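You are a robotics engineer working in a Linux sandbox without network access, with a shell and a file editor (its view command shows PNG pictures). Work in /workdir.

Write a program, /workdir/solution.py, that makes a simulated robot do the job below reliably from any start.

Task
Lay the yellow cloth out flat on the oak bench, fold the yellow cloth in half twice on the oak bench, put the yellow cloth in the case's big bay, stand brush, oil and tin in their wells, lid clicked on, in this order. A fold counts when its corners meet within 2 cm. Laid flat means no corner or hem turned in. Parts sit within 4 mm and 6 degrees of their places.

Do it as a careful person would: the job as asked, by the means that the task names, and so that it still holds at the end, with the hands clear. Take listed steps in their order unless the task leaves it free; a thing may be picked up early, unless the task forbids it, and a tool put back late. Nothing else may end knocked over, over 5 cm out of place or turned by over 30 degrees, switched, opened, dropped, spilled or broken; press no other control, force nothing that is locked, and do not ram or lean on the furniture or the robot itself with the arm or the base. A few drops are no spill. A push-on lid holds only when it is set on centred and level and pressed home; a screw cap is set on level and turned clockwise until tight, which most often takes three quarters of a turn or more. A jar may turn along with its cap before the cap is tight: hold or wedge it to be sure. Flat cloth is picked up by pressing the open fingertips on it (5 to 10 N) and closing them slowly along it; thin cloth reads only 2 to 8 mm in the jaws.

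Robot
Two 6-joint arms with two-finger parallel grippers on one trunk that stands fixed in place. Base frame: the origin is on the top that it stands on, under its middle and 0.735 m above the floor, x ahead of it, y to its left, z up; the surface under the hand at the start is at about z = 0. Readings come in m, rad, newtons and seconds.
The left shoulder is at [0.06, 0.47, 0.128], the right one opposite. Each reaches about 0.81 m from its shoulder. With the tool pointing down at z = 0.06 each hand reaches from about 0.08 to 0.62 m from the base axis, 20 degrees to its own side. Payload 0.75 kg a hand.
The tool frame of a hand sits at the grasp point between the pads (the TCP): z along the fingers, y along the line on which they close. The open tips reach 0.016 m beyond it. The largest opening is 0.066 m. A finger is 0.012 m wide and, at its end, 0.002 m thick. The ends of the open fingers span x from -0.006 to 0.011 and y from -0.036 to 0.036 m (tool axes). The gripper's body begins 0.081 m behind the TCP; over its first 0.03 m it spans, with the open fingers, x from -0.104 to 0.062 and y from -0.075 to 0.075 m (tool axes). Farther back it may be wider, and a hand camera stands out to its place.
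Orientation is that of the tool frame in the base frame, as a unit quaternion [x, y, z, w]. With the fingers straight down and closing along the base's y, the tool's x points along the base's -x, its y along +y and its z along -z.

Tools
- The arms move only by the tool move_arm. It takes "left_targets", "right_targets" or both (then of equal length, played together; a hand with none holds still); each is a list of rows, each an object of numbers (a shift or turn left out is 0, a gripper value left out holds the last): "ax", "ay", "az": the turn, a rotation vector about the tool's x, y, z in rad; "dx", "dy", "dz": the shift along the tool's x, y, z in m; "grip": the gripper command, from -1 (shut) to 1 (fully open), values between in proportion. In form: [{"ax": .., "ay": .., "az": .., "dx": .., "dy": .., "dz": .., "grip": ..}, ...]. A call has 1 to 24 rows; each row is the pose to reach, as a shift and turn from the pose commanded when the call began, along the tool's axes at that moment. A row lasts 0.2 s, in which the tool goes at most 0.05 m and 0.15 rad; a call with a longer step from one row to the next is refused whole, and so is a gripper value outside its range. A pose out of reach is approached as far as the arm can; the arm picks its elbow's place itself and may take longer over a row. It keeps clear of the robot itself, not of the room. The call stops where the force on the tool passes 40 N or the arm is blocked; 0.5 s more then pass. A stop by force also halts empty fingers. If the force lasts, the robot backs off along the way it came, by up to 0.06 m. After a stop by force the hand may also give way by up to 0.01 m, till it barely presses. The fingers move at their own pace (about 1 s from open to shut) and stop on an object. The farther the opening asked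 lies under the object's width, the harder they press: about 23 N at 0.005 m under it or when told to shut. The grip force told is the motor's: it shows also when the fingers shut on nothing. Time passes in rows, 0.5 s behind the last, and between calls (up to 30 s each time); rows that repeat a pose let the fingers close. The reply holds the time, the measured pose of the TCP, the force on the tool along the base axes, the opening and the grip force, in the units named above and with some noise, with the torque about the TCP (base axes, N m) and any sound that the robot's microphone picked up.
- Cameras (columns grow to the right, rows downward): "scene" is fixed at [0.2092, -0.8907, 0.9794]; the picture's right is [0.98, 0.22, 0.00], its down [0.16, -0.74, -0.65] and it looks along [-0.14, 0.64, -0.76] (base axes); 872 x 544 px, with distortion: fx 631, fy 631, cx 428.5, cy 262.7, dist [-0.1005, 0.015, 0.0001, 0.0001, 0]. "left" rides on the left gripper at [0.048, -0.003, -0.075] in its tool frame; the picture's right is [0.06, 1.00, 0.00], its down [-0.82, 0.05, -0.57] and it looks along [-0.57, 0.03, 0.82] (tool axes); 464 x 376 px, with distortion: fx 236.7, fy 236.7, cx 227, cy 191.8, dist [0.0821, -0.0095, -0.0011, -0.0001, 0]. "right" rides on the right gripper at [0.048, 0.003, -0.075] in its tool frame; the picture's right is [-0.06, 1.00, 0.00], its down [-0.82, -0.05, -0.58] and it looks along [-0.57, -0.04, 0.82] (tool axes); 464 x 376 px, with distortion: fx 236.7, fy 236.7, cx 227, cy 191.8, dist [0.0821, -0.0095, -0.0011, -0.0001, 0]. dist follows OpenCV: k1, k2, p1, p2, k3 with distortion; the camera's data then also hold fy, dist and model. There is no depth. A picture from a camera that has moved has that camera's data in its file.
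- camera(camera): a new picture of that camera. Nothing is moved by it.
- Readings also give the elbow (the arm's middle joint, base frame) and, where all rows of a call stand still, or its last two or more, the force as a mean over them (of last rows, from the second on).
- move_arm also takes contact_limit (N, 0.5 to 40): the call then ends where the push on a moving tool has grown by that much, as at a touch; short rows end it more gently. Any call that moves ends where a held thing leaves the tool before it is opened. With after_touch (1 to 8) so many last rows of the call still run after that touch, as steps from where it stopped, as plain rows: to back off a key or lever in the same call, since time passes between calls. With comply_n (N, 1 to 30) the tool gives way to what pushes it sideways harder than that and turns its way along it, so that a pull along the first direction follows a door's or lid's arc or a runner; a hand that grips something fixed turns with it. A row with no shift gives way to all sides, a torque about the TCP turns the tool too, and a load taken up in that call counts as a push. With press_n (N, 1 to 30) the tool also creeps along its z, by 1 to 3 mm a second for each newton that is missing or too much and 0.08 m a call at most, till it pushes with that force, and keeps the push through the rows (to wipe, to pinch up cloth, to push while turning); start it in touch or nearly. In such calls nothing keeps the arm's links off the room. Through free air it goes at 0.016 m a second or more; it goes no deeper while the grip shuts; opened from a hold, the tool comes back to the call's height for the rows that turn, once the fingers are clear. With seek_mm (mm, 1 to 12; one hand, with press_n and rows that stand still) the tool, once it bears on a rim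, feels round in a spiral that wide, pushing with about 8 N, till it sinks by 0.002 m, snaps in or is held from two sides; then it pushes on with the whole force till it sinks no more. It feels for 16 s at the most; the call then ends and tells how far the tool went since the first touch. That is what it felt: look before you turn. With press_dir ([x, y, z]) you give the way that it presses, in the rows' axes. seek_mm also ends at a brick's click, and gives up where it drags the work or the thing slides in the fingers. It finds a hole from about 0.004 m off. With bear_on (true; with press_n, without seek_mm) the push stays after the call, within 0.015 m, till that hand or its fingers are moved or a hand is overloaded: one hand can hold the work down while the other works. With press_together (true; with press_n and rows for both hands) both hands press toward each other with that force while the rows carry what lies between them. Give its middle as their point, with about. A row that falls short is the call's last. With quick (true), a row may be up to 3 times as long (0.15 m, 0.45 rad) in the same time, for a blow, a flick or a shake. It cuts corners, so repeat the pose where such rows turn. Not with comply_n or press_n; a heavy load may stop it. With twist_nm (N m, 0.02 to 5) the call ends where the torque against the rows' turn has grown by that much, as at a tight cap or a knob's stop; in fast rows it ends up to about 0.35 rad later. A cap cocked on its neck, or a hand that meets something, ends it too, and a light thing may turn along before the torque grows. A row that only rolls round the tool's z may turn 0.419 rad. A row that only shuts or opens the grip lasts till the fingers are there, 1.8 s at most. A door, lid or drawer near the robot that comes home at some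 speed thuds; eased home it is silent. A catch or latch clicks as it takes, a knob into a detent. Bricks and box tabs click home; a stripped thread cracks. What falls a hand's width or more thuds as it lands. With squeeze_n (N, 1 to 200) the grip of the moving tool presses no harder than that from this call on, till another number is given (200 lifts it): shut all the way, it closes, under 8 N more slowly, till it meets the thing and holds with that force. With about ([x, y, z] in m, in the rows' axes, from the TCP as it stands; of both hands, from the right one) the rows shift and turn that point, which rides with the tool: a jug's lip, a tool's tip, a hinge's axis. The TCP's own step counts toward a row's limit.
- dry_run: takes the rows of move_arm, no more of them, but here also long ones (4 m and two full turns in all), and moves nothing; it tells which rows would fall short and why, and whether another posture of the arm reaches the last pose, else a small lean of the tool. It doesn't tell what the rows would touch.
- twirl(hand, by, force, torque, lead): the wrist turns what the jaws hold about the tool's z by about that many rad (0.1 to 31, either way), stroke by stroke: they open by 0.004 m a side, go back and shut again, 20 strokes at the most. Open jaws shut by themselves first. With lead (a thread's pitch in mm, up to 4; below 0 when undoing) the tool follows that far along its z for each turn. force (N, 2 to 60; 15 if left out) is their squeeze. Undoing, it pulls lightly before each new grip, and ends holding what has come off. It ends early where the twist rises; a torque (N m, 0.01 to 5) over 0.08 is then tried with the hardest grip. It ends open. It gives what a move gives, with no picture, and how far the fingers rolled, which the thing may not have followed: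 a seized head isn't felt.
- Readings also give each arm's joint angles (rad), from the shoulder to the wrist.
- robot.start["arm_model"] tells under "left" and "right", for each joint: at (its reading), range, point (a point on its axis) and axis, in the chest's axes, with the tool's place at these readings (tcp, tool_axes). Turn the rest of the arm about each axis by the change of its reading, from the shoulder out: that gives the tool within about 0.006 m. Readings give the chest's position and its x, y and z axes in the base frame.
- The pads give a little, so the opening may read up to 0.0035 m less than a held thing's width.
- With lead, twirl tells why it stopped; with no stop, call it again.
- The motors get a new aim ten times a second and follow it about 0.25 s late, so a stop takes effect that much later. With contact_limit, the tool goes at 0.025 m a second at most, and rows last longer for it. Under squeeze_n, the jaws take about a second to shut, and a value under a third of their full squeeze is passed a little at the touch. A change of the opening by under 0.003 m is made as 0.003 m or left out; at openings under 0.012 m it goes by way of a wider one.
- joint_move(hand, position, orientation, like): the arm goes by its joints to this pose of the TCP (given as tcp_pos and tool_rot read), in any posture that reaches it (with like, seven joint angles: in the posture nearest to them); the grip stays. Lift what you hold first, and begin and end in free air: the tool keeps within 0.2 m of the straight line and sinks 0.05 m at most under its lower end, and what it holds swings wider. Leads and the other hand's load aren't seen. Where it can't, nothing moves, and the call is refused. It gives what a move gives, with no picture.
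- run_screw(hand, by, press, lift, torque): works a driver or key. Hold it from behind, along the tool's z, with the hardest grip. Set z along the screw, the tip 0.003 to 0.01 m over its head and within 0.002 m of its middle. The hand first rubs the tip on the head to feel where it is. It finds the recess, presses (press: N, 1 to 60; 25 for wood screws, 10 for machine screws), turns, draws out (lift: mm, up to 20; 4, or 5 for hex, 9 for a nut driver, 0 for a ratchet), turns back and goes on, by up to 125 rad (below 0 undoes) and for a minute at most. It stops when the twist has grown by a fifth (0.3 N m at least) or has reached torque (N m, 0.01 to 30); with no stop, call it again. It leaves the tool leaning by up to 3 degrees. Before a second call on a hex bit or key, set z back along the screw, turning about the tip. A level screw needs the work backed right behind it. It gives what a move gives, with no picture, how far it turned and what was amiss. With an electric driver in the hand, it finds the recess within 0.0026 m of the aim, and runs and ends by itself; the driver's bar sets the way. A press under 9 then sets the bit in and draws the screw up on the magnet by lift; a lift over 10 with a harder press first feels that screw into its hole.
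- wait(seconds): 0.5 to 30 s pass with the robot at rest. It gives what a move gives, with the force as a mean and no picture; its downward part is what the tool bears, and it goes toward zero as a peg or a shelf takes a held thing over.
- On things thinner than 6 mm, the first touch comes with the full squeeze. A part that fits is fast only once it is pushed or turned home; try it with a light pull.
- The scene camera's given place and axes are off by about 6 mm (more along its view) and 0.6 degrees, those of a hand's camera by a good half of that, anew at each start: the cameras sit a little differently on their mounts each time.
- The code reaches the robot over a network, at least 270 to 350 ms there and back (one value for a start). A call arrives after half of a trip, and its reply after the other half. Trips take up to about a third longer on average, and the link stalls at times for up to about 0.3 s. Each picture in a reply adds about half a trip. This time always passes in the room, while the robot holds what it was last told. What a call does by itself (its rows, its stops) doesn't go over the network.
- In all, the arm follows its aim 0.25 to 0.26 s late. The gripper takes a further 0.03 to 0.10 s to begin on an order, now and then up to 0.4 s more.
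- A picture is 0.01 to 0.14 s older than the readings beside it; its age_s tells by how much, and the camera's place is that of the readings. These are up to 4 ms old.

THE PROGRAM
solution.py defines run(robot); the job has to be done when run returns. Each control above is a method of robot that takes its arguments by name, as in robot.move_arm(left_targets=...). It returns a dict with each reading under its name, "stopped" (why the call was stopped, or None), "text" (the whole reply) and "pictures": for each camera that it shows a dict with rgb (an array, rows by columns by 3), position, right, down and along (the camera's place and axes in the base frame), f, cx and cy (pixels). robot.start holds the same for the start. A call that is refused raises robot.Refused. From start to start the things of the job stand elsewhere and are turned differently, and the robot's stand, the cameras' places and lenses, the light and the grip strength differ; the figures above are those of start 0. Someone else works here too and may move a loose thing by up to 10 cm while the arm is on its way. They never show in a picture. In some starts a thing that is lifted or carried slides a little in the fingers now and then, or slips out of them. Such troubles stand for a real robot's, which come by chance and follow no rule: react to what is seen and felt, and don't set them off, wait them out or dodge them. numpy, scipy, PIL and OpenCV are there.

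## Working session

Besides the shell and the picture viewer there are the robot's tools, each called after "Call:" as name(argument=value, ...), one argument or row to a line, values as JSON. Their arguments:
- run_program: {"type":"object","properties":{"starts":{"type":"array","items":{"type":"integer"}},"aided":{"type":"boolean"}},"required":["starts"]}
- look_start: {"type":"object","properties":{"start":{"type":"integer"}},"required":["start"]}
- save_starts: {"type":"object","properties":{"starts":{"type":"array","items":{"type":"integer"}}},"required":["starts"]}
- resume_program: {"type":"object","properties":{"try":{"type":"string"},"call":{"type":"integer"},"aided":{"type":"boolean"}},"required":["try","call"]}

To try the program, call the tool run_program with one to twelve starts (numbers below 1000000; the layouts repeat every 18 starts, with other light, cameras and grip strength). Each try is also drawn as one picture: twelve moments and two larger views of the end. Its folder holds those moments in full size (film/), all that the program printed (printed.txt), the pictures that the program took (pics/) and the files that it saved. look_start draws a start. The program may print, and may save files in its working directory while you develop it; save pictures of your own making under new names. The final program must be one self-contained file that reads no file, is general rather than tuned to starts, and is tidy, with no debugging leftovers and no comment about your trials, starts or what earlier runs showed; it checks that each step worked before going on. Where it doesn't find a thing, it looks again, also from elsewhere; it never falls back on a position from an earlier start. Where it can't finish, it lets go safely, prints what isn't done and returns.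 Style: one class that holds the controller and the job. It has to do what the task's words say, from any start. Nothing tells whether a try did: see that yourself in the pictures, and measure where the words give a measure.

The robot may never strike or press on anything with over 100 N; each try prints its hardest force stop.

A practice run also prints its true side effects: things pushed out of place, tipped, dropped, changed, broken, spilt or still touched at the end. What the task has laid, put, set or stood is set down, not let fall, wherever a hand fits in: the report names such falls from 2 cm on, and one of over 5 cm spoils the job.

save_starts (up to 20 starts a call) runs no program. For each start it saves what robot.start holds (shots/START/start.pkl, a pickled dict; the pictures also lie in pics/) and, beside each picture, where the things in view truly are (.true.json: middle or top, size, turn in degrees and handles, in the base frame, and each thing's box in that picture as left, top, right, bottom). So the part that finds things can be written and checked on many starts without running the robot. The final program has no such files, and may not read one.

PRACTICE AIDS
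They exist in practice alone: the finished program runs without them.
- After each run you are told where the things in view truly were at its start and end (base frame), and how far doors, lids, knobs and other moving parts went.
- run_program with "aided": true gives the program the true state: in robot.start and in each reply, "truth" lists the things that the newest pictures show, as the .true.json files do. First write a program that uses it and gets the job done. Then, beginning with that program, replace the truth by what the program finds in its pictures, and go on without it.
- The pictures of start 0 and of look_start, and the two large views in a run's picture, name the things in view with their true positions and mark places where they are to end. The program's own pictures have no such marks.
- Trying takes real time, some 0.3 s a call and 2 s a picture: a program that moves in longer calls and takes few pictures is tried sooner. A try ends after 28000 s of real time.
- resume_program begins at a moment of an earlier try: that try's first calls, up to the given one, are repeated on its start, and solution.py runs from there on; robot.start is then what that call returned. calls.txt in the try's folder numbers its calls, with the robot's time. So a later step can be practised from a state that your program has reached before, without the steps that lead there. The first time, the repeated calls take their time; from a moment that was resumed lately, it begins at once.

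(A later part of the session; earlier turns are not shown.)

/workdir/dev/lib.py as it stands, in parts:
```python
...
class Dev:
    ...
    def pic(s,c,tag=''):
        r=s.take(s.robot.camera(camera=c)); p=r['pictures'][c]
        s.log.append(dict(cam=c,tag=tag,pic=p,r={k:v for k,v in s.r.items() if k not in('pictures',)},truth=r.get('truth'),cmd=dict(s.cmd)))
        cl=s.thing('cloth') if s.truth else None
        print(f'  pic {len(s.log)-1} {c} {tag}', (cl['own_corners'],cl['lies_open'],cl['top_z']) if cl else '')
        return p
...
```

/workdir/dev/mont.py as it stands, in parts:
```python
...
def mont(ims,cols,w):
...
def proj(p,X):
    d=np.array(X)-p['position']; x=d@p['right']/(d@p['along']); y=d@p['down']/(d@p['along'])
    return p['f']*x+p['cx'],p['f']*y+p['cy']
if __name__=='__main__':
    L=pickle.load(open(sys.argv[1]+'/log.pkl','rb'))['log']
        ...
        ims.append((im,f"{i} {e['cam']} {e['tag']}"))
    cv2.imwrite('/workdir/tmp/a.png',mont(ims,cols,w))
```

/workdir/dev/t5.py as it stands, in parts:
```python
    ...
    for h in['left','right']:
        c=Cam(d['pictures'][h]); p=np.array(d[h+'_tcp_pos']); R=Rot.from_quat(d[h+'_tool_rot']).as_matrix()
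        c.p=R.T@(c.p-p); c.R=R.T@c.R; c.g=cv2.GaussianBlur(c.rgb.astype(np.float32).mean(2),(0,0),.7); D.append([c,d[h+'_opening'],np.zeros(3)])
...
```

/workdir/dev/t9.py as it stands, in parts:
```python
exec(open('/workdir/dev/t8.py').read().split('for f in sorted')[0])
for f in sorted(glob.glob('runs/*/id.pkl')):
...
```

```bash
cd /workdir
mkdir -p dev/parts; cat > dev/parts/00_head.py <<'EOF'
"""Lay out and fold the cloth, then pack cloth, brush, oil and tin into the care case.

The joint readings are off by some degrees, so the program first calibrates both arms and all
cameras on the case. From then on every pose is the true pose of the middle between the fingertips.
"""
from types import SimpleNamespace

import cv2
import numpy as np
from scipy.ndimage import map_coordinates
from scipy.optimize import least_squares
from scipy.spatial.transform import Rotation

HANDS = ("left", "right")
UP = np.array([0.0, 0.0, 1.0])

# The robot.
TIP = np.array([0.003, 0.0, 0.016])  # middle between the fingertips, tool frame
OPEN = 0.066
FINGERS_DOWN = np.diag([-1.0, 1.0, -1.0])
# Spread of an arm's errors: joint offsets, base shift, turn and shift of the camera on its mount.
ARM_SPREAD = np.r_[np.radians([2, 1, 1, 3, 2, 2]), [0.005] * 3, [0.007] * 3, [0.004] * 3]
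SCENE_SPREAD = np.r_[[0.012] * 3, [0.008] * 3]

# The case in its own frame: x points from the wells to the big bay.
CASE_HALF = (0.158, 0.114)
CASE_WALL, CASE_RIM, CASE_FLOOR, CASE_BLOCK = 0.004, 0.031, 0.004, 0.020
BAY_MIDDLE = np.array([0.047, 0.0, CASE_FLOOR])
WELLS = {"brush": (-0.1115, -0.068, 0.022), "oil": (-0.1115, -0.005, 0.016), "tin": (-0.1115, 0.065, 0.027)}


class Unfinished(Exception):
    """A step could not be done."""


def turn(vector):
    """Rotation matrix of a rotation vector."""
    return cv2.Rodrigues(np.asarray(vector, float))[0]


def turn_of(matrix):
    """Rotation vector of a rotation matrix."""
    return Rotation.from_matrix(matrix).as_rotvec()


def about_y(angle):
    c, s = np.cos(angle), np.sin(angle)
    return np.array([[c, 0, s], [0, 1, 0], [-s, 0, c]])


def about_z(angle):
    c, s = np.cos(angle), np.sin(angle)
    return np.array([[c, -s, 0], [s, c, 0], [0, 0, 1]])


def unit(vector):
    vector = np.asarray(vector, float)
    return vector / (np.linalg.norm(vector, axis=-1, keepdims=True) + 1e-12)


def norm(vector):
    return np.linalg.norm(vector, axis=-1)


def heading(vector):
    return float(np.arctan2(vector[1], vector[0]))


def along(angle):
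    return np.array([np.cos(angle), np.sin(angle)])


def wrap(angle):
    return (angle + np.pi) % (2 * np.pi) - np.pi


def at(xy, z):
    return np.array([xy[0], xy[1], z], float)


def hand_down(yaw, lean=(0.0, 0.0)):
    """Fingers down and closing across `yaw`, which the camera faces; `lean` tips them that way (rad)."""
    return turn([lean[1], -lean[0], 0.0]) @ about_z(yaw) @ FINGERS_DOWN


def hand_pointing(tip, target, yaw):
    """Fingers pointing from `tip` at `target`."""
    way = np.asarray(target) - tip
    return hand_down(yaw, unit(way[:2]) * np.arctan2(norm(way[:2]), -way[2]))


def project(view, points):
    """Pixels at which a view shows points of the base frame."""
    local = (np.asarray(points, float) - view.pos) @ view.rot
    depth = np.maximum(local[..., 2], 1e-3)
    x, y = local[..., 0] / depth, local[..., 1] / depth
    r2 = np.minimum(x * x + y * y, 3.0)
    k1, k2, p1, p2, k3 = view.dist
    radial = 1 + r2 * (k1 + r2 * (k2 + r2 * k3))
    u = x * radial + 2 * p1 * x * y + p2 * (r2 + 2 * x * x)
    v = y * radial + 2 * p2 * x * y + p1 * (r2 + 2 * y * y)
    return np.stack([view.lens[0, 0] * u + view.lens[0, 2], view.lens[1, 1] * v + view.lens[1, 2]], -1)


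def on_plane(view, pixels, z):
    """Points at height z that a view shows at these pixels."""
    flat = cv2.undistortPoints(np.asarray(pixels, float).reshape(-1, 1, 2), view.lens, view.dist).reshape(-1, 2)
    rays = np.c_[flat, np.ones(len(flat))] @ view.rot.T
    return view.pos + rays * ((z - view.pos[2]) / np.minimum(rays[:, 2], -1e-3))[:, None]


def sample(image, pixels, outside=0.0):
    return map_coordinates(image, [pixels[..., 1], pixels[..., 0]], order=1, cval=outside, output=np.float32)


def in_picture(view, pixels, margin=3):
    height, width = view.rgb.shape[:2]
    return ((pixels > margin) & (pixels < [width - 1 - margin, height - 1 - margin])).all(-1)


def grid(x_range, y_range, step, z):
    """Points of a level plane as an array [ix, iy, 3]."""
    x, y = np.meshgrid(np.arange(*x_range, step), np.arange(*y_range, step), indexing="ij")
    return np.stack([x, y, np.full_like(x, z)], -1)


def disc(radius):
    return cv2.getStructuringElement(cv2.MORPH_ELLIPSE, (2 * radius + 1, 2 * radius + 1))


def edge_line(start, end, outward, count):
    """Points along a straight edge, its direction there, and the way to its outer side."""
    points = np.linspace(start, end, count)
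    return np.stack([points, np.tile(unit(np.subtract(end, start)), (count, 1)), np.tile(outward, (count, 1))])


def edge_ring(middle, radius, count):
    """The same for a level circle."""
    angles = np.linspace(0, 2 * np.pi, count, endpoint=False)
    outward = np.c_[np.cos(angles), np.sin(angles), np.zeros(count)]
    return np.stack([middle + radius * outward, np.cross(UP, outward), outward])


def find_edges(view, edges, image, reach, least, gate=None):
    """Where `image` rises most toward the outer side of each model edge point, within `reach` pixels.

    Returns which points were found, their pixels and the edge normals in the picture.
    """
    points, tangents, outward = edges
    pixels = project(view, points)
    ways = unit(project(view, points + 1e-3 * tangents) - pixels)
    normals = np.c_[-ways[:, 1], ways[:, 0]]
    normals *= np.sign(((project(view, points + 1e-3 * outward) - pixels) * normals).sum(1))[:, None]
    steps = np.arange(-reach, reach + 0.1, 0.5)
    across = normals[:, None]
    spots = pixels[:, None] + across * steps[:, None]
    rise = (sample(image, spots + across) - sample(image, spots - across)) * in_picture(view, spots)
    if gate is not None:
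        rise *= gate(spots, across)
    rows, best = np.arange(len(points)), rise.argmax(1)
    inner = np.clip(best, 1, len(steps) - 2)
    before, peak, after = (rise[rows, inner + k] for k in (-1, 0, 1))
    shift = steps[inner] + 0.5 * np.clip(0.5 * (before - after) / np.minimum(before - 2 * peak + after, -1e-6), -1, 1)
    found = (best == inner) & (peak > least) & (before > 0) & (after > 0) & ((points - view.pos) @ view.rot[:, 2] > 0.02)
    return found, pixels + normals * shift[:, None], normals


EOF
cat > dev/parts/10_motion.py <<'EOF'
class Job:
    """The controller and the job."""

    def __init__(self, robot):
        self.robot = robot
        self.reading = robot.start
        self.arms = {hand: self.describe_arm(hand) for hand in HANDS}
        self.errors = {"left": np.zeros(15), "right": np.zeros(15), "scene": np.zeros(6)}
        self.sightings = []
        self.wood = {}
        self.case = None
        self.places = {}
        self.done = []

    # ------------------------------------------------------------------ kinematics

    def describe_arm(self, hand):
        """Link sizes, joint ranges, camera mount and command state of one arm."""
        model = self.robot.start["arm_model"][hand]
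        points = np.array(model["point"])
        sense = np.sign(model["axis"][0][2])
        upper = points[3] - points[1]
        crank = np.arcsin(upper[:2] @ along(sense * model["at"][0]) / norm(upper)) - model["at"][1]
        zero = np.array([0, crank, -crank, 0, 0, 0])
        position, rotation = self.read_tool(hand)
        picture = self.robot.start["pictures"][hand]
        camera_axes = np.column_stack([picture["right"], picture["down"], picture["along"]])
        return SimpleNamespace(
            shoulder=points[1] + self.robot.start["chest position"],
            links=(norm(upper), norm(points[5] - points[3]), norm(model["tcp"] - points[5])),
            signs=np.array([sense, 1, 1, sense, 1, sense]),
            zero=zero,
            limits=np.array(model["range"])[[0, 1, 3, 4, 5, 6]] + zero[:, None],
            mount=(rotation.T @ (picture["position"] - position), turn(turn_of(rotation.T @ camera_axes))),
            command=(position, rotation),
            drift=np.zeros(6),
            goal=None,
        )

    def read_tool(self, hand):
        rotation = Rotation.from_quat(self.reading[f"{hand}_tool_rot"]).as_matrix()
        return np.array(self.reading[f"{hand}_tcp_pos"]), rotation

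    def forward(self, hand, angles):
        """TCP pose at these joint angles."""
        arm = self.arms[hand]
        waist = about_z(angles[0])
        upper, fore = waist @ about_y(angles[1]), waist @ about_y(angles[1] + angles[2])
        tool = fore @ about_z(angles[3]) @ about_y(angles[4]) @ about_z(angles[5])
        return arm.shoulder + np.column_stack([upper[:, 2], fore[:, 2], tool[:, 2]]) @ arm.links, tool

    def inverse(self, hand, position, rotation):
        """Joint angles for a TCP pose, elbow up and wrist unflipped."""
        arm = self.arms[hand]
        upper, fore, tool = arm.links
        wrist = position - tool * rotation[:, 2] - arm.shoulder
        waist = heading(wrist)
        elbow = np.arccos(np.clip((wrist @ wrist - upper**2 - fore**2) / (2 * upper * fore), -1, 1))
        lift = np.arctan2(norm(wrist[:2]), wrist[2]) - np.arctan2(fore * np.sin(elbow), upper + fore * np.cos(elbow))
        rest = (about_z(waist) @ about_y(lift + elbow)).T @ rotation
        return np.array([waist, lift, elbow, np.arctan2(rest[1, 2], rest[0, 2]),
                         np.arccos(np.clip(rest[2, 2], -1, 1)), np.arctan2(rest[2, 1], -rest[2, 0])])

    def true_tool(self, hand, angles, errors):
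        position, rotation = self.forward(hand, angles + errors[:6])
        return position + errors[6:9], rotation

    def pose(self, hand):
        """True pose of the fingertips."""
        position, rotation = self.true_tool(hand, self.inverse(hand, *self.read_tool(hand)), self.errors[hand])
        return position + rotation @ TIP, rotation

    def angles_for(self, hand, tip, rotation):
        """Joint readings at which the fingertips truly have this pose."""
        errors = self.errors[hand]
        return self.inverse(hand, tip - rotation @ TIP - errors[6:9], rotation) - errors[:6]

    def slack(self, hand, tip, rotation):
        """How far (rad) this pose keeps the joints from their ends and from stretched postures."""
        angles, limits = self.angles_for(hand, tip, rotation), self.arms[hand].limits
        return min((angles - limits[:, 0]).min(), (limits[:, 1] - angles).min(),
                   angles[2] - 0.3, angles[4] - 0.2, 1.7 - abs(angles[3]))

    def opening(self, hand):
        return self.reading[f"{hand}_opening"]

    # ------------------------------------------------------------------ motion

    def call(self, control, **arguments):
        reply = getattr(self.robot, control)(**arguments)
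        if "left_tcp_pos" in reply:
            self.reading = reply
        return reply

    def between(self, hand, start, end, count):
        """`count` poses on the straight way from one pose to another; big turns follow the joints."""
        first, last = self.angles_for(hand, *start), self.angles_for(hand, *end)
        change = turn_of(start[1].T @ end[1])
        poses = []
        for share in np.arange(1, count + 1) / count:
            if abs(last[5] - first[5]) > 2.0 or norm(change) > 2.0:
                rotation = self.true_tool(hand, first + share * (last - first), self.errors[hand])[1]
            else:
                rotation = start[1] @ turn(share * change)
            poses.append((start[0] + share * (end[0] - start[0]), rotation))
        return poses

    def rows_needed(self, hand, start, end, step):
        rotations = [start[1]] + [rotation for _, rotation in self.between(hand, start, end, 6)]
        sweep = 6 * max(norm(turn_of(a.T @ b)) for a, b in zip(rotations, rotations[1:]))
        return max(1, int(np.ceil(max(norm(end[0] - start[0]) / step, sweep / 0.125))))

    def command_for(self, hand, angles, before):
        """Pose to command so that the soft joints, coming from `before`, end at `angles`."""
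        arm = self.arms[hand]
        arm.drift = np.clip(arm.drift + (angles - before) / 0.004, -1, 1)
        out = np.sin(angles[1])
        sag = np.array([0, 0.013 + 0.014 * out, 0.007, 0, 0, 0])
        friction = np.array([0.002, 0.011 + 0.007 * out, 0.005, 0.001, 0.002, 0.002])
        return self.forward(hand, angles - sag + friction * arm.drift)

    def move(self, ways, step=0.04, free=True, **options):
        """Take the hands together through waypoints: {hand: [(tip, rotation[, opening]), ...]}.

        `free` says that nothing holds the hands back, so what they end off by is fed into the next move.
        Returns why the move stopped early, or None.
        """
        poses = {hand: [self.pose(hand)] for hand in ways}
        openings = {hand: [] for hand in ways}
        for points in zip(*ways.values()):
            ends = {hand: (np.asarray(point[0], float), point[1]) for hand, point in zip(ways, points)}
            count = max(self.rows_needed(hand, poses[hand][-1], ends[hand], step) for hand in ways)
            for hand, point in zip(ways, points):
                poses[hand] += self.between(hand, poses[hand][-1], ends[hand], count)
                openings[hand] += [point[2] if len(point) > 2 else None] * count
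        commands = {}
        for hand in ways:
            angles = [self.angles_for(hand, *pose) for pose in poses[hand]]
            commands[hand] = [(*self.command_for(hand, now, before), opening)
                              for before, now, opening in zip(angles, angles[1:], openings[hand])]
            self.arms[hand].goal = poses[hand][-1]
        stopped = self.send(commands, **options)
        if free and not stopped:
            for hand in ways:
                arm = self.arms[hand]
                off = self.pose(hand)[0] - arm.goal[0]
                if norm(off) < 0.03:
                    arm.command = (arm.command[0] + 0.7 * off, arm.command[1])
        return stopped

    def send(self, commands, **options):
        """Play commanded TCP poses {hand: [(position, rotation, opening), ...]} as rows of move_arm."""
        rows = {hand: [] for hand in commands}
        last = {hand: self.arms[hand].command for hand in commands}
        for targets in zip(*commands.values()):
            changes = {hand: (target[0] - last[hand][0], turn_of(last[hand][1].T @ target[1]))
                       for hand, target in zip(commands, targets)}
            count = max(int(max(norm(shift) / 0.048, norm(spin) / 0.145)) + 1 for shift, spin in changes.values())
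            for hand, target in zip(commands, targets):
                shift, spin = changes[hand]
                rows[hand] += [(last[hand][0] + shift * k / count, last[hand][1] @ turn(spin * k / count), target[2])
                               for k in range(1, count + 1)]
                last[hand] = target[:2]
        total = len(next(iter(rows.values())))
        size = int(np.ceil(total / np.ceil(total / 22)))
        for first in range(0, total, size):
            part = {hand: rows[hand][first:first + size] for hand in rows}
            reply = self.call("move_arm", **options,
                              **{f"{hand}_targets": [self.row(hand, *row) for row in part[hand]] for hand in part})
            for hand in part:
                self.track_command(hand, part[hand], reply)
            if reply["stopped"]:
                return reply["stopped"]
        return None

    def row(self, hand, position, rotation, opening):
        origin, axes = self.arms[hand].command
        values = np.r_[axes.T @ (position - origin), turn_of(axes.T @ rotation)]
        row = dict(zip(("dx", "dy", "dz", "ax", "ay", "az"), values.tolist()))
        if opening is not None:
            row["grip"] = float(np.clip(2 * opening / OPEN - 1, -1, 1))
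        return row

    def track_command(self, hand, rows, reply):
        """Keep track of the commanded pose, which the readings do not tell."""
        arm = self.arms[hand]
        if f"{hand} hand out of reach" in reply["text"]:
            arm.command = self.read_tool(hand)
        elif reply["stopped"]:
            position, rotation = self.read_tool(hand)
            corners = [arm.command] + [row[:2] for row in rows]
            passed = [(a[0] + share * (b[0] - a[0]), a[1] @ turn(share * turn_of(a[1].T @ b[1])))
                      for a, b in zip(corners, corners[1:]) for share in np.linspace(0, 1, 9)]
            nearest = min(passed, key=lambda pose: norm(pose[0] - position) + 0.1 * norm(turn_of(pose[1].T @ rotation)))
            arm.command = nearest if norm(nearest[0] - position) < 0.02 else (position, rotation)
        else:
            arm.command = rows[-1][:2]

    def go(self, hand, *points, **options):
        """One hand through waypoints."""
        return self.move({hand: list(points)}, **options)

    def settle(self, *hands, within=0.001, tries=3):
        """Trim the hands onto their goals."""
        for _ in range(tries):
            off = [hand for hand in hands if norm(self.pose(hand)[0] - self.arms[hand].goal[0]) > within]
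            if not off:
                return
            self.move({hand: [self.arms[hand].goal] for hand in off})

    def set_jaws(self, hands, openings, **options):
        """Run the jaws through these openings while the hands keep their commanded poses."""
        return self.send({hand: [(*self.arms[hand].command, opening) for opening in openings] for hand in hands},
                         **options)

    def sync(self, hand):
        """Make the commanded pose known by a joint move to where the hand is."""
        arm = self.arms[hand]
        position, rotation = self.read_tool(hand)
        joints = np.insert((self.inverse(hand, position, rotation) - arm.zero) * arm.signs, 2, 0.0)
        try:
            self.call("joint_move", hand=hand, position=position.tolist(),
                      orientation=Rotation.from_matrix(rotation).as_quat().tolist(), like=joints.tolist())
        except self.robot.Refused:
            pass
        arm.command = (position, rotation)
        arm.goal = self.pose(hand)

EOF
cat > dev/parts/20_calib.py <<'EOF'
    # ------------------------------------------------------------------ pictures

    def look(self, camera):
        """A new view: the picture, its colours against those of the bench, and the camera's true pose."""
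        picture = self.call("camera", camera=camera)["pictures"][camera]
        return self.make_view(camera, picture)

    def make_view(self, camera, picture):
        axes = np.column_stack([picture["right"], picture["down"], picture["along"]])
        view = SimpleNamespace(
            camera=camera, rgb=np.asarray(picture["rgb"]), dist=np.array(picture.get("dist", np.zeros(5)), float),
            lens=np.array([[picture["f"], 0, picture["cx"]], [0, picture.get("fy", picture["f"]), picture["cy"]],
                           [0, 0, 1]], float),
            given=(np.array(picture["position"], float), turn(turn_of(axes))))
        if camera in HANDS:
            offset, mount = self.arms[camera].mount
            rotation = view.given[1] @ mount.T
            view.angles = self.inverse(camera, view.given[0] - rotation @ offset, rotation)
            view.opening = self.opening(camera)
        self.locate(view, self.errors[camera])
        self.colour(view)
        return view

    def locate(self, view, errors):
        """Set a view's camera pose for these calibration errors."""
        if view.camera in HANDS:
            offset, mount = self.arms[view.camera].mount
            view.tool = position, rotation = self.true_tool(view.camera, view.angles, errors)
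            view.pos = position + rotation @ (offset + errors[12:15])
            view.rot = rotation @ turn(errors[9:12]) @ mount
        else:
            view.pos, view.rot = view.given[0] + errors[3:], turn(errors[:3]) @ view.given[1]

    def colour(self, view):
        """Add maps of brightness, redness and yellowness relative to the bench's wood, and of the robot."""
        smooth = cv2.GaussianBlur(view.rgb.astype(np.float32), (0, 0), 0.7)
        red, green, blue = np.moveaxis(np.log(smooth + 6), -1, 0)
        bench = project(view, grid((0.0, 0.55), (-0.5, 0.55), 0.01, 0.0).reshape(-1, 3))
        bench = bench[in_picture(view, bench)]
        tones = np.c_[sample(red - green, bench), sample(green - blue, bench), sample(green, bench)]
        tones = tones[(tones[:, 0] > 0.15) & (tones[:, 1] < 0.75)]
        if len(tones) > 100:
            wood = np.median(tones, axis=0)
            wood[:2] = self.wood.setdefault(view.camera, wood)[:2]
        else:
            wood = self.wood.get(view.camera, np.array([0.35, 0.42, 4.6]))
        view.light = smooth[..., 1] / np.exp(wood[2])
        view.redness, view.yellowness = red - green - wood[0], green - blue - wood[1]
        view.case_red = ((view.redness - view.yellowness > 0.3) & (view.redness > 0.06)).astype(np.uint8)
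        grey = (view.light < 0.75) & (view.redness < -0.1) & (view.yellowness < -0.12)
        view.robot = cv2.dilate(cv2.morphologyEx(grey.astype(np.uint8), cv2.MORPH_OPEN, disc(1)), disc(2))
        if view.camera in HANDS:
            view.robot |= self.finger_mask(view)

    def finger_mask(self, view):
        """The part of a hand camera's picture that its own fingers cover."""
        mask = np.zeros(view.rgb.shape[:2], np.uint8)
        position, rotation = view.tool
        for side in (-1, 1):
            outline = np.array([[0.008, 0.045, -0.022], [0.008, 0.0255, -0.005], [0.008, 0.002, 0.016],
                                [0.008, 0, 0.016], [-0.0019, 0, 0.016], [-0.0079, 0, -0.02], [-0.0135, 0, -0.054],
                                [-0.0135, 0.03, -0.054], [0.0, 0.06, -0.04]])
            outline[:, 1] = side * (outline[:, 1] + view.opening / 2)
            points = np.vstack([np.linspace(a, b, 4) for a, b in zip(outline, outline[1:])])
            cv2.fillPoly(mask, [np.round(project(view, position + points @ rotation.T)).astype(np.int32)], 1)
        return cv2.dilate(mask, disc(3))

    # ------------------------------------------------------------------ calibration

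    def from_case(self, points, case=None):
        """Base-frame position of points given in the case's frame."""
        x, y, yaw = self.case if case is None else case
        return np.asarray(points) @ about_z(yaw).T + [x, y, 0.0]

    def case_edges(self, view):
        """Borders of the case's red parts as this view sees them, in the case's frame."""
        eye = (view.pos - at(self.case, 0.0)) @ about_z(self.case[2])
        long, wide = CASE_HALF
        inner_long, inner_wide = long - CASE_WALL, wide - CASE_WALL
        edges = []
        for side in (1, -1):
            z = 0.0 if side * eye[0] > long else CASE_RIM
            edges.append(edge_line([side * long, -0.1, z], [side * long, 0.1, z], [side, 0, 0], 20))
            z = 0.0 if side * eye[1] > wide else CASE_RIM
            edges.append(edge_line([-0.145, side * wide, z], [0.145, side * wide, z], [0, side, 0], 28))
            z = (CASE_FLOOR if side > 0 else CASE_BLOCK) if side * eye[0] < inner_long else CASE_RIM
            edges.append(edge_line([side * inner_long, -0.085, z], [side * inner_long, 0.085, z], [-side, 0, 0], 16))
            for start, end, floor, count in ((-0.03, 0.13, CASE_FLOOR, 16), (-0.14, -0.08, CASE_BLOCK, 6)):
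                z = floor if side * eye[1] < inner_wide else CASE_RIM
                edges.append(edge_line([start, side * inner_wide, z], [end, side * inner_wide, z], [0, -side, 0], count))
        edges += [edge_ring(np.array([x, y, CASE_BLOCK]), radius, 24) for x, y, radius in WELLS.values()]
        return np.concatenate(edges, axis=1)

    def sight_case(self, view, reach):
        """Match the case's edges in a view."""
        def gate(spots, across):
            clear = sample(view.robot, spots) < 0.3
            if reach > 4:
                inside = np.maximum.reduce([sample(view.case_red, spots - k * across) for k in (2, 4, 7)])
                return clear & (inside > 0.5) & (sample(view.case_red, spots + 3 * across) < 0.5)
            return clear

        local = self.case_edges(view)
        edges = local @ about_z(self.case[2]).T
        edges[0] = self.from_case(local[0])
        found, pixels, normals = find_edges(view, edges, view.light, reach, 0.05, gate)
        return SimpleNamespace(view=view, thing="case", points=local[0][found], pixels=pixels[found],
                               normals=normals[found])

    def sight_fingers(self, view, reach):
        """Match the outline of the open fingertips, which ties the camera to the gripper."""
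        edges = []
        for side in (-1, 1):
            y = side * view.opening / 2
            edges += [edge_line([0.006, y, 0.016], [0.0001, y, 0.016], [0, -side, 0], 6),
                      edge_line([-0.0025, y, 0.0124], [-0.0079, y, -0.02], [0, -side, 0], 10),
                      edge_line([0.008, y + side * 0.0055, 0.01285], [0.008, y + side * 0.0255, -0.005], [0, 0, 1], 8)]
        local = np.concatenate(edges, axis=1)
        position, rotation = view.tool
        edges = local @ rotation.T
        edges[0] += position
        found, pixels, normals = find_edges(view, edges, np.minimum(view.light, 1.0), reach, 0.08)
        return SimpleNamespace(view=view, thing="fingers", points=local[0][found], pixels=pixels[found],
                               normals=normals[found])

    def misfit(self, sighting, case, places):
        """Pixel distances between the edges found in a sighting and those of the model."""
        if sighting.thing == "case":
            points = self.from_case(sighting.points, case)
        elif sighting.thing == "fingers":
            points = sighting.view.tool[0] + sighting.points @ sighting.view.tool[1].T
        else:
            points = sighting.points + at(places[sighting.thing], 0.0)
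        return ((project(sighting.view, points) - sighting.pixels) * sighting.normals).sum(1)

    def adjust(self, sightings, tolerance=1.0, rounds=8):
        """Fit the errors of arms and cameras, and the places of the things seen, to these sightings."""
        cameras = [camera for camera in self.errors if any(s.view.camera == camera for s in sightings)]
        things = [thing for thing in self.places if any(s.thing == thing for s in sightings)]
        start = [self.case] + [self.errors[camera] for camera in cameras] + [self.places[thing] for thing in things]
        spread = np.concatenate([[0.05, 0.05, 0.2]] + [ARM_SPREAD if c in HANDS else SCENE_SPREAD for c in cameras]
                                + [[0.05, 0.05]] * len(things))
        expected = np.concatenate([self.case] + [0 * self.errors[c] for c in cameras] + [self.places[t] for t in things])
        cuts = np.cumsum([len(part) for part in start])[:-1]

        def unpack(values):
            case, *rest = np.split(values, cuts)
            return case, dict(zip(cameras, rest)), dict(zip(things, rest[len(cameras):]))

        def residuals(values):
            case, errors, places = unpack(values)
            parts = [2.0 * (values - expected) / spread]
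            for sighting in sightings:
                self.locate(sighting.view, errors[sighting.view.camera])
                off = self.misfit(sighting, case, places) / tolerance
                parts.append(np.sign(off) * np.sqrt(np.log1p(off**2)))
            return np.concatenate(parts)

        values = least_squares(residuals, np.concatenate(start), x_scale=spread, max_nfev=rounds).x
        self.case, errors, places = unpack(values)
        self.errors.update(errors)
        self.places.update(places)
        for sighting in sightings:
            self.locate(sighting.view, self.errors[sighting.view.camera])

    def match_case(self, view, reaches):
        """Find the case's edges in a view whose pose is still rough, by a fit of that camera alone."""
        guess = (view.pos, view.rot)
        best = None
        tilts = [(0, 0)] + [(a, b) for a in (-0.07, 0, 0.07) for b in (-0.07, 0, 0.07) if (a or b) and reaches[0] > 20]
        for tilt in tilts:
            change = np.r_[guess[1] @ [*tilt, 0.0], np.zeros(3)]

            def residuals(values, sighting=None, weight=1.0):
                view.pos, view.rot = guess[0] + values[3:], turn(values[:3]) @ guess[1]
                if sighting:
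                    return np.r_[self.misfit(sighting, self.case, None), weight * values / np.repeat([0.06, 0.02], 3)]

            for reach in reaches:
                residuals(change)
                sighting = self.sight_case(view, reach)
                fit = least_squares(residuals, change, loss="cauchy", f_scale=max(0.5, reach / 6), x_scale=0.01,
                                    args=(sighting, reach / 4), max_nfev=12)
                change = fit.x
            good = np.abs(fit.fun[:-6]) < 1.2
            if best is None or good.sum() > len(best.points):
                best = sighting
                best.points, best.pixels, best.normals = sighting.points[good], sighting.pixels[good], sighting.normals[good]
        view.pos, view.rot = guess
        return best

    def spot_case(self, view):
        """Rough pose of the case from the red that a view shows, or None."""
        step = 0.004
        points = grid((-0.3, 0.8), (-0.75, 0.8), step, CASE_BLOCK)
        pixels = project(view, points)
        red = sample(view.case_red, pixels)
        seen = in_picture(view, pixels) & (sample(view.robot, pixels) < 0.5)
        evidence = (seen * (red - 0.15)).astype(np.float32)
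        offsets = grid((-0.22, 0.221), (-0.22, 0.221), step, 0.0)
        best = (0.0, None)
        for yaw in np.radians(np.arange(0, 360, 4)):
            local = offsets @ about_z(yaw)
            border = np.max(np.abs(local[..., :2]) - CASE_HALF, axis=-1)
            pattern = np.where(np.abs(border + 0.002) < 0.009, 1.0, np.where(border < 0.03, -0.3, 0.0))
            for x, y, radius in WELLS.values():
                pattern[norm(local[..., :2] - [x, y]) < radius] = 1.0
            scores = cv2.matchTemplate(evidence, pattern.astype(np.float32), cv2.TM_CCORR)
            ix, iy = np.unravel_index(scores.argmax(), scores.shape)
            if scores[ix, iy] > best[0]:
                best = (scores[ix, iy], np.r_[points[ix, iy, :2] + 0.22, wrap(yaw)])
        return best[1] if best[0] > 250 else None

    def aim(self, hand, tip, target, yaw):
        """Point a hand's fingers from `tip` at `target`, as near to this yaw as the joints allow."""
        for shift in (0.0, 0.3, -0.3, 0.6, -0.6):
            rotation = hand_pointing(tip, target, yaw + shift)
            if self.slack(hand, tip, rotation) > 0.05:
                return not self.go(hand, (tip, rotation, OPEN))
        return False

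    def calibrate_on(self, hand, stations):
        """Look at the case from these (tip, target, yaw) and refit the calibration after each view."""
        used = 0
        for tip, target, yaw in stations:
            if not self.aim(hand, tip, target, yaw):
                continue
            self.call("wait", seconds=0.5)
            view = self.look(hand)
            if not used:
                for reach in (14, 8, 3):
                    fingers = self.sight_fingers(view, reach)
                    self.adjust([fingers], tolerance=reach / 3)
                self.sightings.append(fingers)
                self.colour(view)
            sighting = self.match_case(view, (30, 15, 8, 4, 3) if used < 2 else (15, 8, 4, 3))
            if len(sighting.points) > 60:
                used += 1
                self.sightings += [sighting, self.sight_fingers(view, 3)]
                self.adjust(self.sightings, tolerance=6.0, rounds=4)
                self.adjust(self.sightings, rounds=5)
        if used < 3:
            raise Unfinished(f"the {hand} arm could not be calibrated on the case")

EOF
cat > dev/parts/90_work.py <<'EOF'
    def calibrate(self):
        for hand in HANDS:
            self.sync(hand)
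        self.move({"left": [([0.35, 0.42, 0.27], hand_down(0.0), OPEN)], "right": [([0.45, -0.5, 0.27], hand_down(0.0), OPEN)]})
        view = self.look("scene")
        self.case = self.spot_case(view)
        if self.case is None:
            raise Unfinished("the case was not found")
        self.sightings.append(self.match_case(view, (12, 8, 4, 3)))
        self.adjust(self.sightings, tolerance=4.0)
        self.adjust(self.sightings)
        yaw = self.case[2]
        spot = self.from_case
        self.calibrate_on("right", [(spot([0.02, 0, 0.23]), spot([-0.06, 0, 0]), yaw),
                                    (spot([-0.11, 0, 0.11]), spot([-0.11, 0, 0]), yaw),
                                    (spot([-0.08, -0.02, 0.13]), spot([-0.08, -0.02, 0]), yaw + 1.5),
                                    (spot([0.14, 0.0, 0.18]), spot([0.03, 0, 0]), yaw + 2.6),
                                    (spot([0.18, 0.2, 0.2]), spot([0.08, 0.05, 0]), yaw - 2.0),
                                    (spot([-0.04, 0.26, 0.17]), spot([-0.04, 0.1, 0]), yaw - 1.2)])
        self.go("right", ([0.42, -0.47, 0.27], hand_down(0.0)))
        self.calibrate_on("left", [(spot([0.0, 0.2, 0.2]), spot([0.0, 0.02, 0]), yaw - 1.57),
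                                   (spot([-0.07, 0.18, 0.12]), spot([-0.05, 0.06, 0]), yaw - 0.9),
                                   (spot([0.14, 0.27, 0.16]), spot([0.02, 0.03, 0]), yaw - 2.3),
                                   (spot([0.05, 0.36, 0.25]), spot([0.0, 0.05, 0]), yaw - 1.2)])


def run(robot):
    Job(robot).work()
EOF
cat > dev/build.py <<'EOF'
import glob
open('/workdir/dev/job.py','w').write(''.join(open(f).read() for f in sorted(glob.glob('/workdir/dev/parts/*.py'))))
EOF
cat > dev/hooks.py <<'EOF'
import sys,time,pickle,copy,traceback,os; sys.path.insert(0,'/workdir/dev')
from job import *
import job as J
np.set_printoptions(precision=4, suppress=True, linewidth=170)
class Dev(Job):
    """logging wrapper: log.txt, log.pkl (views), checkpoints ck_<call>.pkl"""
    def __init__(s,robot,resume=None):
        if resume:
            s.__dict__.update(pickle.load(open(resume,'rb'))); s.robot=robot
            if 'left_tcp_pos' in robot.start: s.reading=robot.start
        else:
            s.n=0; s.truth=robot.start.get('truth'); s.start0=robot.start; Job.__init__(s,robot)
        s.views=[]; s.t0=time.time(); s.f=open('log.txt','w',buffering=1); s.tag=''
    def say(s,*a): print(f"[{s.n} t={s.reading['clock']:.0f} rt={time.time()-s.t0:.0f}]",*a,file=s.f)
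    def note(s,*a): s.say(*a)
    def call(s,control,**k):
        s.n+=1; r=Job.call(s,control,**k)
        if r.get('truth'): s.truth=r['truth']
        if control!='camera':
            ex=[l[:150] for l in r['text'].split('\n') if not l.startswith(('left_','right_','chest','clock','left joints','right joints'))]
            if ex: s.say('   !',ex)
        return r
    def thing(s,name):
        for t in s.truth or []:
            if t['name'].endswith(name): return t
    def look(s,camera):
        v=Job.look(s,camera); cl=s.thing('cloth')
        e={k:x for k,x in v.__dict__.items() if k in('camera','dist','lens','given','angles','opening','pos','rot','tool')}
        e.update(png=cv2.imencode('.png',v.rgb)[1],tag=s.tag or sys._getframe(1).f_code.co_name,truth=s.truth,n=s.n); s.views.append(e)
        s.say(f'  pic {len(s.views)-1} {camera} {e["tag"]}',(cl['own_corners'],cl['lies_open']) if cl else ''); s.tag=''
        return v
    def pic(s,camera,tag=''): s.tag=tag or '-'; return s.look(camera)
    def st(s,h,tag=''):
        r=s.reading; p=s.pose(h)[0]; s.say(tag,h,p,'off',((p-s.arms[h].goal[0])*1e3).round(1),'F',r[h+'_force'],'open',r[h+'_opening'],r[h+'_grip_force'])
    def state(s):
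        d={k:v for k,v in s.__dict__.items() if k not in('robot','views','f','t0')}
        return d
    def ck(s,tag=''):
        pickle.dump(s.state(),open(f'ck_{s.n}.pkl','wb')); s.say('CHECKPOINT',tag,s.n)
    def finish(s):
        d=s.state(); d['sightings']=[]
        pickle.dump(dict(views=s.views,state=d),open('log.pkl','wb')); s.say('END')
def launch(cls,robot,resume=None):
    s=cls(robot,resume)
    try: s.work()
    except Exception: traceback.print_exc(file=s.f); print(traceback.format_exc()[-600:])
    finally: s.finish()
class Off(Job):
    """offline replay of logged views"""
    def __init__(s,run):
        L=pickle.load(open(f'/workdir/runs/{run}/log.pkl','rb')); s.__dict__.update(L['state']); s.L=L['views']
    def note(s,*a): print(*a)
    def view(s,i,relocate=True):
        e=s.L[i]; v=SimpleNamespace(**e); v.rgb=cv2.imdecode(e['png'],1)
        if relocate: s.locate(v,s.errors[v.camera])
        s.colour(v); return v
    def thing(s,name,i=None):
        for e in (s.L if i is None else [s.L[i]]):
            for t in e['truth'] or []:
                if t['name'].endswith(name): return t
EOF
cat > dev/show.py <<'EOF'
import sys; sys.path.insert(0,'/workdir/dev')
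from hooks import *
from mont import mont
import glob
def findrun(r):
    return r if '_' in r else os.path.basename(sorted(glob.glob('/workdir/runs/*_start'+r))[-1])
if __name__=='__main__':
    ims=[]
    for run in sys.argv[1].split(','):
        run=findrun(run); o=Off(run)
        idx=eval(sys.argv[2]) if sys.argv[2]!='all' else range(len(o.L))
        for i in idx:
            if i>=len(o.L) or i<-len(o.L): continue
            v=o.view(i); im=v.rgb[...,::-1].copy(); cl=o.thing('cloth',i)
            if cl:
                for k,(u,w) in enumerate(project(v,cl['own_corners'])):
                    if abs(u)<2000 and abs(w)<2000: cv2.circle(im,(int(u),int(w)),3,(255,0,0),1); cv2.putText(im,str(k),(int(u)+4,int(w)-4),0,.4,(255,0,0),1)
            if v.camera=='scene':
                u,w=project(v,[0.28,0.03,0.06]); k=v.lens[0,0]/norm(v.pos-[.28,0,0])*.42; W=int(2*k); H=int(W*376/464)
                u=int(np.clip(u-W/2,0,im.shape[1]-W)); w=int(np.clip(w-H/2,0,im.shape[0]-H)); im=im[w:w+H,u:u+W]
            ims.append((im,f"{run.split('start')[1]}:{i%len(o.L)} {v.camera} {v.tag}"))
    cv2.imwrite('/workdir/tmp/a.png',mont(ims,int(sys.argv[3]) if len(sys.argv)>3 else 4,int(sys.argv[4]) if len(sys.argv)>4 else 400))
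EOF
python3 dev/build.py
cat > solution.py <<'EOF'
import sys; sys.path.insert(0,'/workdir/dev')
from hooks import *
class Exp(Dev):
    def adjust(s,*a,**k):
        Dev.adjust(s,*a,**k)
    def work(s):
        s.calibrate()
        s.say('case',s.case); [s.say(k,v*1e3) for k,v in s.errors.items()]
        s.say([(x.view.camera[0],len(x.points),round(float(np.sqrt(np.mean(s.misfit(x,s.case,None)**2))),1)) for x in s.sightings if x.thing=='case'])
        s.ck('cal')
        for tip,tg,yaw in [([.3,.12,.27],[.25,.06,0],-1.2),([.3,.25,.26],[.28,.25,0],0),([.12,.22,.26],[.1,.22,0],-1.57),([.3,.42,.26],[.28,.42,0],0)]:
            if s.aim('left',np.array(tip),tg,yaw): s.pic('left','survey')
        for name in ['brush','bottle','tin','lid']:
            t=[t for t in s.start0['truth'] if t['name'].endswith(name)]
            if not t: continue
            c=np.array(t[0]['centre']); yaw=heading(c-s.arms['left'].shoulder)
            s.go('left',(at(c,.16),hand_down(yaw))); s.go('left',(at(c,2*c[2]+.04),hand_down(yaw))); s.st('left'); s.pic('left',name); s.go('left',(at(c,.16),hand_down(yaw)))
        s.go('left',([.35,.45,.27],hand_down(0))); s.pic('scene')
        if s.aim('right',np.array([.27,-.05,.25]),[.25,.02,0],1.4): s.pic('right','cloth')
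def run(robot): launch(Exp,robot)
EOF
```

```text
(no output)
```

Call:
run_program(
  starts=[1,2],
  aided=true,
)

```text
start 1: the program ran to its end; ended at 94 s after 57 calls; force stops 0; side effects: none; picture: runs/007_start1/film.png
truly, at the start (base frame, m): yellow cloth middle [0.249, 0.031, 0.011], its own corners [[0.173, 0.045, 0.001], [0.193, -0.045, 0.001], [0.315, -0.023, 0.004], [0.277, 0.191, 0.001]], 33% lying open; oak bench top [0.225, 0.035, 0.0], turned -90.0 degrees; case's big bay top [0.287, -0.29, 0.005], turned -90.0 degrees; small wax tin middle [0.006, 0.218, 0.013], turned -139.0 degrees; small oil bottle middle [0.153, 0.14, 0.04], turned -56.0 degrees; round polish brush middle [0.242, 0.228, 0.032], turned -42.0 degrees; small wax tin lid middle [0.231, 0.431, 0.006], turned 65.0 degrees; small carton of corners middle [0.59, -0.481, 0.025], turned -86.0 degrees; small carton of zip pulls middle [0.59, -0.403, 0.029], turned -90.0 degrees; small carton of sliders middle [0.59, -0.325, 0.033], turned -93.0 degrees; care case middle [0.24, -0.29, 0.016], turned -90.0 degrees; small carton of toggles middle [0.59, 0.331, 0.025], turned -85.0 degrees; small carton of clasps middle [0.59, 0.409, 0.029], turned -93.0 degrees; small carton of strap ends middle [0.59, 0.487, 0.033], turned -91.0 degrees
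truly, at the end (base frame, m): yellow cloth middle [0.249, 0.031, 0.011], its own corners [[0.173, 0.045, 0.001], [0.193, -0.045, 0.001], [0.315, -0.023, 0.004], [0.277, 0.191, 0.001]], 33% lying open; oak bench top [0.225, 0.035, 0.0], turned -90.0 degrees; case's big bay top [0.287, -0.29, 0.005], turned -90.0 degrees; small wax tin middle [0.006, 0.218, 0.013], turned -139.0 degrees; small oil bottle middle [0.153, 0.14, 0.04], turned -56.0 degrees; round polish brush middle [0.242, 0.228, 0.032], turned -42.0 degrees; small wax tin lid middle [0.231, 0.431, 0.006], turned 65.0 degrees; small carton of clasps middle [0.59, 0.409, 0.029], turned -93.0 degrees; small carton of strap ends middle [0.59, 0.487, 0.033], turned -91.0 degrees; care case middle [0.24, -0.29, 0.016], turned -90.0 degrees; small carton of toggles middle [0.59, 0.331, 0.025], turned -85.0 degrees; small carton of key rings middle [0.59, 0.565, 0.025], turned -86.0 degrees

start 2: the program ran to its end; ended at 93 s after 57 calls; force stops 0; side effects: none; picture: runs/007_start2/film.png
truly, at the start (base frame, m): yellow cloth middle [0.191, 0.071, 0.016], its own corners [[0.175, 0.096, 0.001], [0.123, 0.018, 0.001], [0.254, -0.007, 0.001], [0.268, 0.199, 0.002]], 30% lying open; case's big bay top [0.287, -0.29, 0.005], turned -90.0 degrees; small wax tin middle [0.169, 0.306, 0.013], turned -39.0 degrees; small oil bottle middle [0.013, 0.286, 0.04], turned 151.0 degrees; round polish brush middle [0.383, 0.238, 0.032], turned 80.0 degrees; small wax tin lid middle [0.306, 0.433, 0.006], turned -13.0 degrees; small carton of corners middle [0.59, -0.481, 0.025], turned -86.0 degrees; small carton of zip pulls middle [0.59, -0.403, 0.029], turned -90.0 degrees;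 small carton of sliders middle [0.59, -0.325, 0.033], turned -93.0 degrees; small carton of clasps middle [0.59, 0.409, 0.029], turned -93.0 degrees; small carton of toggles middle [0.59, 0.331, 0.025], turned -85.0 degrees; small carton of strap ends middle [0.59, 0.487, 0.033], turned -91.0 degrees; care case middle [0.24, -0.29, 0.016], turned -90.0 degrees; small carton of key rings middle [0.59, 0.565, 0.025], turned -86.0 degrees
truly, at the end (base frame, m): yellow cloth middle [0.191, 0.071, 0.016], its own corners [[0.175, 0.096, 0.001], [0.123, 0.018, 0.001], [0.254, -0.007, 0.001], [0.268, 0.199, 0.002]], 30% lying open; oak bench top [0.225, 0.035, 0.0], turned -90.0 degrees; case's big bay top [0.287, -0.29, 0.005], turned -90.0 degrees; small wax tin middle [0.169, 0.306, 0.013], turned -39.0 degrees; small oil bottle middle [0.013, 0.286, 0.04], turned 151.0 degrees; round polish brush middle [0.383, 0.238, 0.032], turned 80.0 degrees; small wax tin lid middle [0.306, 0.433, 0.006], turned -13.0 degrees; small carton of strap ends middle [0.59, 0.487, 0.033], turned -91.0 degrees; small carton of clasps middle [0.59, 0.409, 0.029], turned -93.0 degrees; care case middle [0.24, -0.29, 0.016], turned -90.0 degrees; small carton of toggles middle [0.59, 0.331, 0.025], turned -85.0 degrees; small carton of key rings middle [0.59, 0.565, 0.025], turned -86.0 degrees
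```

```bash
cd /workdir; for r in runs/007*; do grep -v " pic " $r/log.txt | cut -c1-220; done; python3 dev/show.py 2 all 6 310
```

```text
[29 t=51 rt=61] case [ 0.2373 -0.2895  0.0008]
[29 t=51 rt=61] left [-28.9055   9.6788  -4.6401  70.9285 -11.7361 -82.2918  -0.5125   0.2169   4.3843  -1.2191   7.1184   4.3314   1.156   -0.2062  -1.6954]
[29 t=51 rt=61] right [-15.7641 -10.4804   4.9025  34.6091  26.812   11.9552   3.3571  -1.4087  -0.1123   4.1954   2.0459  -2.3882   7.4635   1.6953  -7.4126]
[29 t=51 rt=61] scene [-8.5318  4.553  -7.936  -7.2655  3.0954  5.6951]
[29 t=51 rt=61] [('s', 173, 0.4), ('r', 137, 0.7), ('r', 168, 0.5), ('r', 105, 0.5), ('r', 187, 0.4), ('l', 209, 0.8), ('l', 175, 0.7), ('l', 172, 0.9), ('l', 208, 0.6)]
[29 t=51 rt=61] CHECKPOINT cal 29
[39 t=70 rt=81]  left [0.2424 0.2276 0.1067] off [ 0.4 -0.4  2.7] F [0.0, -0.7, 3.8] open 0.0661 0.0
[43 t=75 rt=87]  left [0.1536 0.1372 0.1231] off [ 0.6 -2.8  3.1] F [0.5, -1.0, 3.8] open 0.0661 0.1
[47 t=80 rt=92]  left [0.0065 0.2182 0.0698] off [0.5 0.2 3.8] F [-1.2, -0.1, 3.5] open 0.0661 0.0
[50 t=84 rt=97]    ! ['the left upper arm leant on something, up to 31 N', 'stops so far: 1', 'stopped in row 7 (left hand): the arm was blocked (upper arm on something outside); the commanded pose is now the measured on
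[51 t=85 rt=98]    ! ['the left upper arm leant on something, up to 28 N', 'stops so far: 2', 'stopped in row 3 (left hand): the arm was blocked; the commanded pose is now the measured one']
[51 t=85 rt=98]  left [0.0963 0.3035 0.1438] off [-134.7 -127.5   91.8] F [0.7, 2.7, -4.9] open 0.0661 0.1
[53 t=87 rt=101]    ! ['the left upper arm leant on something, up to 18 N', 'stops so far: 3', 'stopped in row 3 (left hand): the arm was blocked; the commanded pose is now the measured one']
[54 t=90 rt=103]    ! ['the left upper arm leant on something, up to 13 N', 'stops so far: 3']
[56 t=94 rt=109]    ! ['stops so far: 3']
[57 t=94 rt=110] END
[29 t=50 rt=60] case [ 0.2404 -0.2916  0.0071]
[29 t=50 rt=60] left [  7.9091   4.9106  -4.0855 -28.9254  17.8149 -11.0394   3.4512   2.2658   5.9628  -3.8789   3.3434   2.1261   4.4433  -2.4738  -2.8589]
[29 t=50 rt=60] right [ 34.9907  -9.1204   3.3479 -79.6134 -25.9456 -37.1314  -1.6999  -0.2571  -1.0476  -4.4143  -0.3584  -4.8237  -0.1966   0.4749   1.1524]
[29 t=50 rt=60] scene [-10.9257   5.5666  -5.4137  -4.4286  -5.1382   4.632 ]
[29 t=50 rt=60] [('s', 203, 0.5), ('r', 87, 0.7), ('r', 161, 0.6), ('r', 94, 0.4), ('r', 178, 0.4), ('l', 208, 0.7), ('l', 178, 0.6), ('l', 157, 1.2), ('l', 208, 0.7)]
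[29 t=50 rt=60] CHECKPOINT cal 29
[39 t=69 rt=81]  left [0.3827 0.2366 0.1043] off [-0.3 -1.4  0.3] F [1.3, -0.3, 2.2] open 0.066 0.1
[43 t=74 rt=87]  left [0.0139 0.2875 0.1223] off [0.9 1.5 2.3] F [1.5, 0.3, 3.7] open 0.066 0.1
[46 t=78 rt=91]    ! ['the left upper arm leant on something, up to 36 N', 'hardest press of base, trunk or arm so far: 33 N', 'stops so far: 1', 'stopped in row 4 (left hand): the arm was blocked (upper arm on something
[47 t=80 rt=93]    ! ['the left upper arm leant on something, up to 14 N', 'hardest press of base, trunk or arm so far: 33 N', 'stops so far: 1']
[47 t=80 rt=93]  left [0.1666 0.3022 0.0672] off [-2.4 -3.8  1.2] F [-0.7, -0.5, 3.4] open 0.066 0.1
[49 t=82 rt=95]    ! ['hardest press of base, trunk or arm so far: 33 N', 'stops so far: 1']
[50 t=84 rt=98]    ! ['hardest press of base, trunk or arm so far: 33 N', 'stops so far: 1']
[51 t=85 rt=99]    ! ['hardest press of base, trunk or arm so far: 33 N', 'stops so far: 1']
[51 t=85 rt=99]  left [0.3074 0.4344 0.0557] off [1.4 1.4 3.7] F [0.2, -1.3, 4.0] open 0.066 0.0
[53 t=87 rt=102]    ! ['hardest press of base, trunk or arm so far: 33 N', 'stops so far: 1']
[54 t=89 rt=104]    ! ['hardest press of base, trunk or arm so far: 33 N', 'stops so far: 1']
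[56 t=93 rt=109]    ! ['hardest press of base, trunk or arm so far: 33 N', 'stops so far: 1']
[57 t=93 rt=110] END
```

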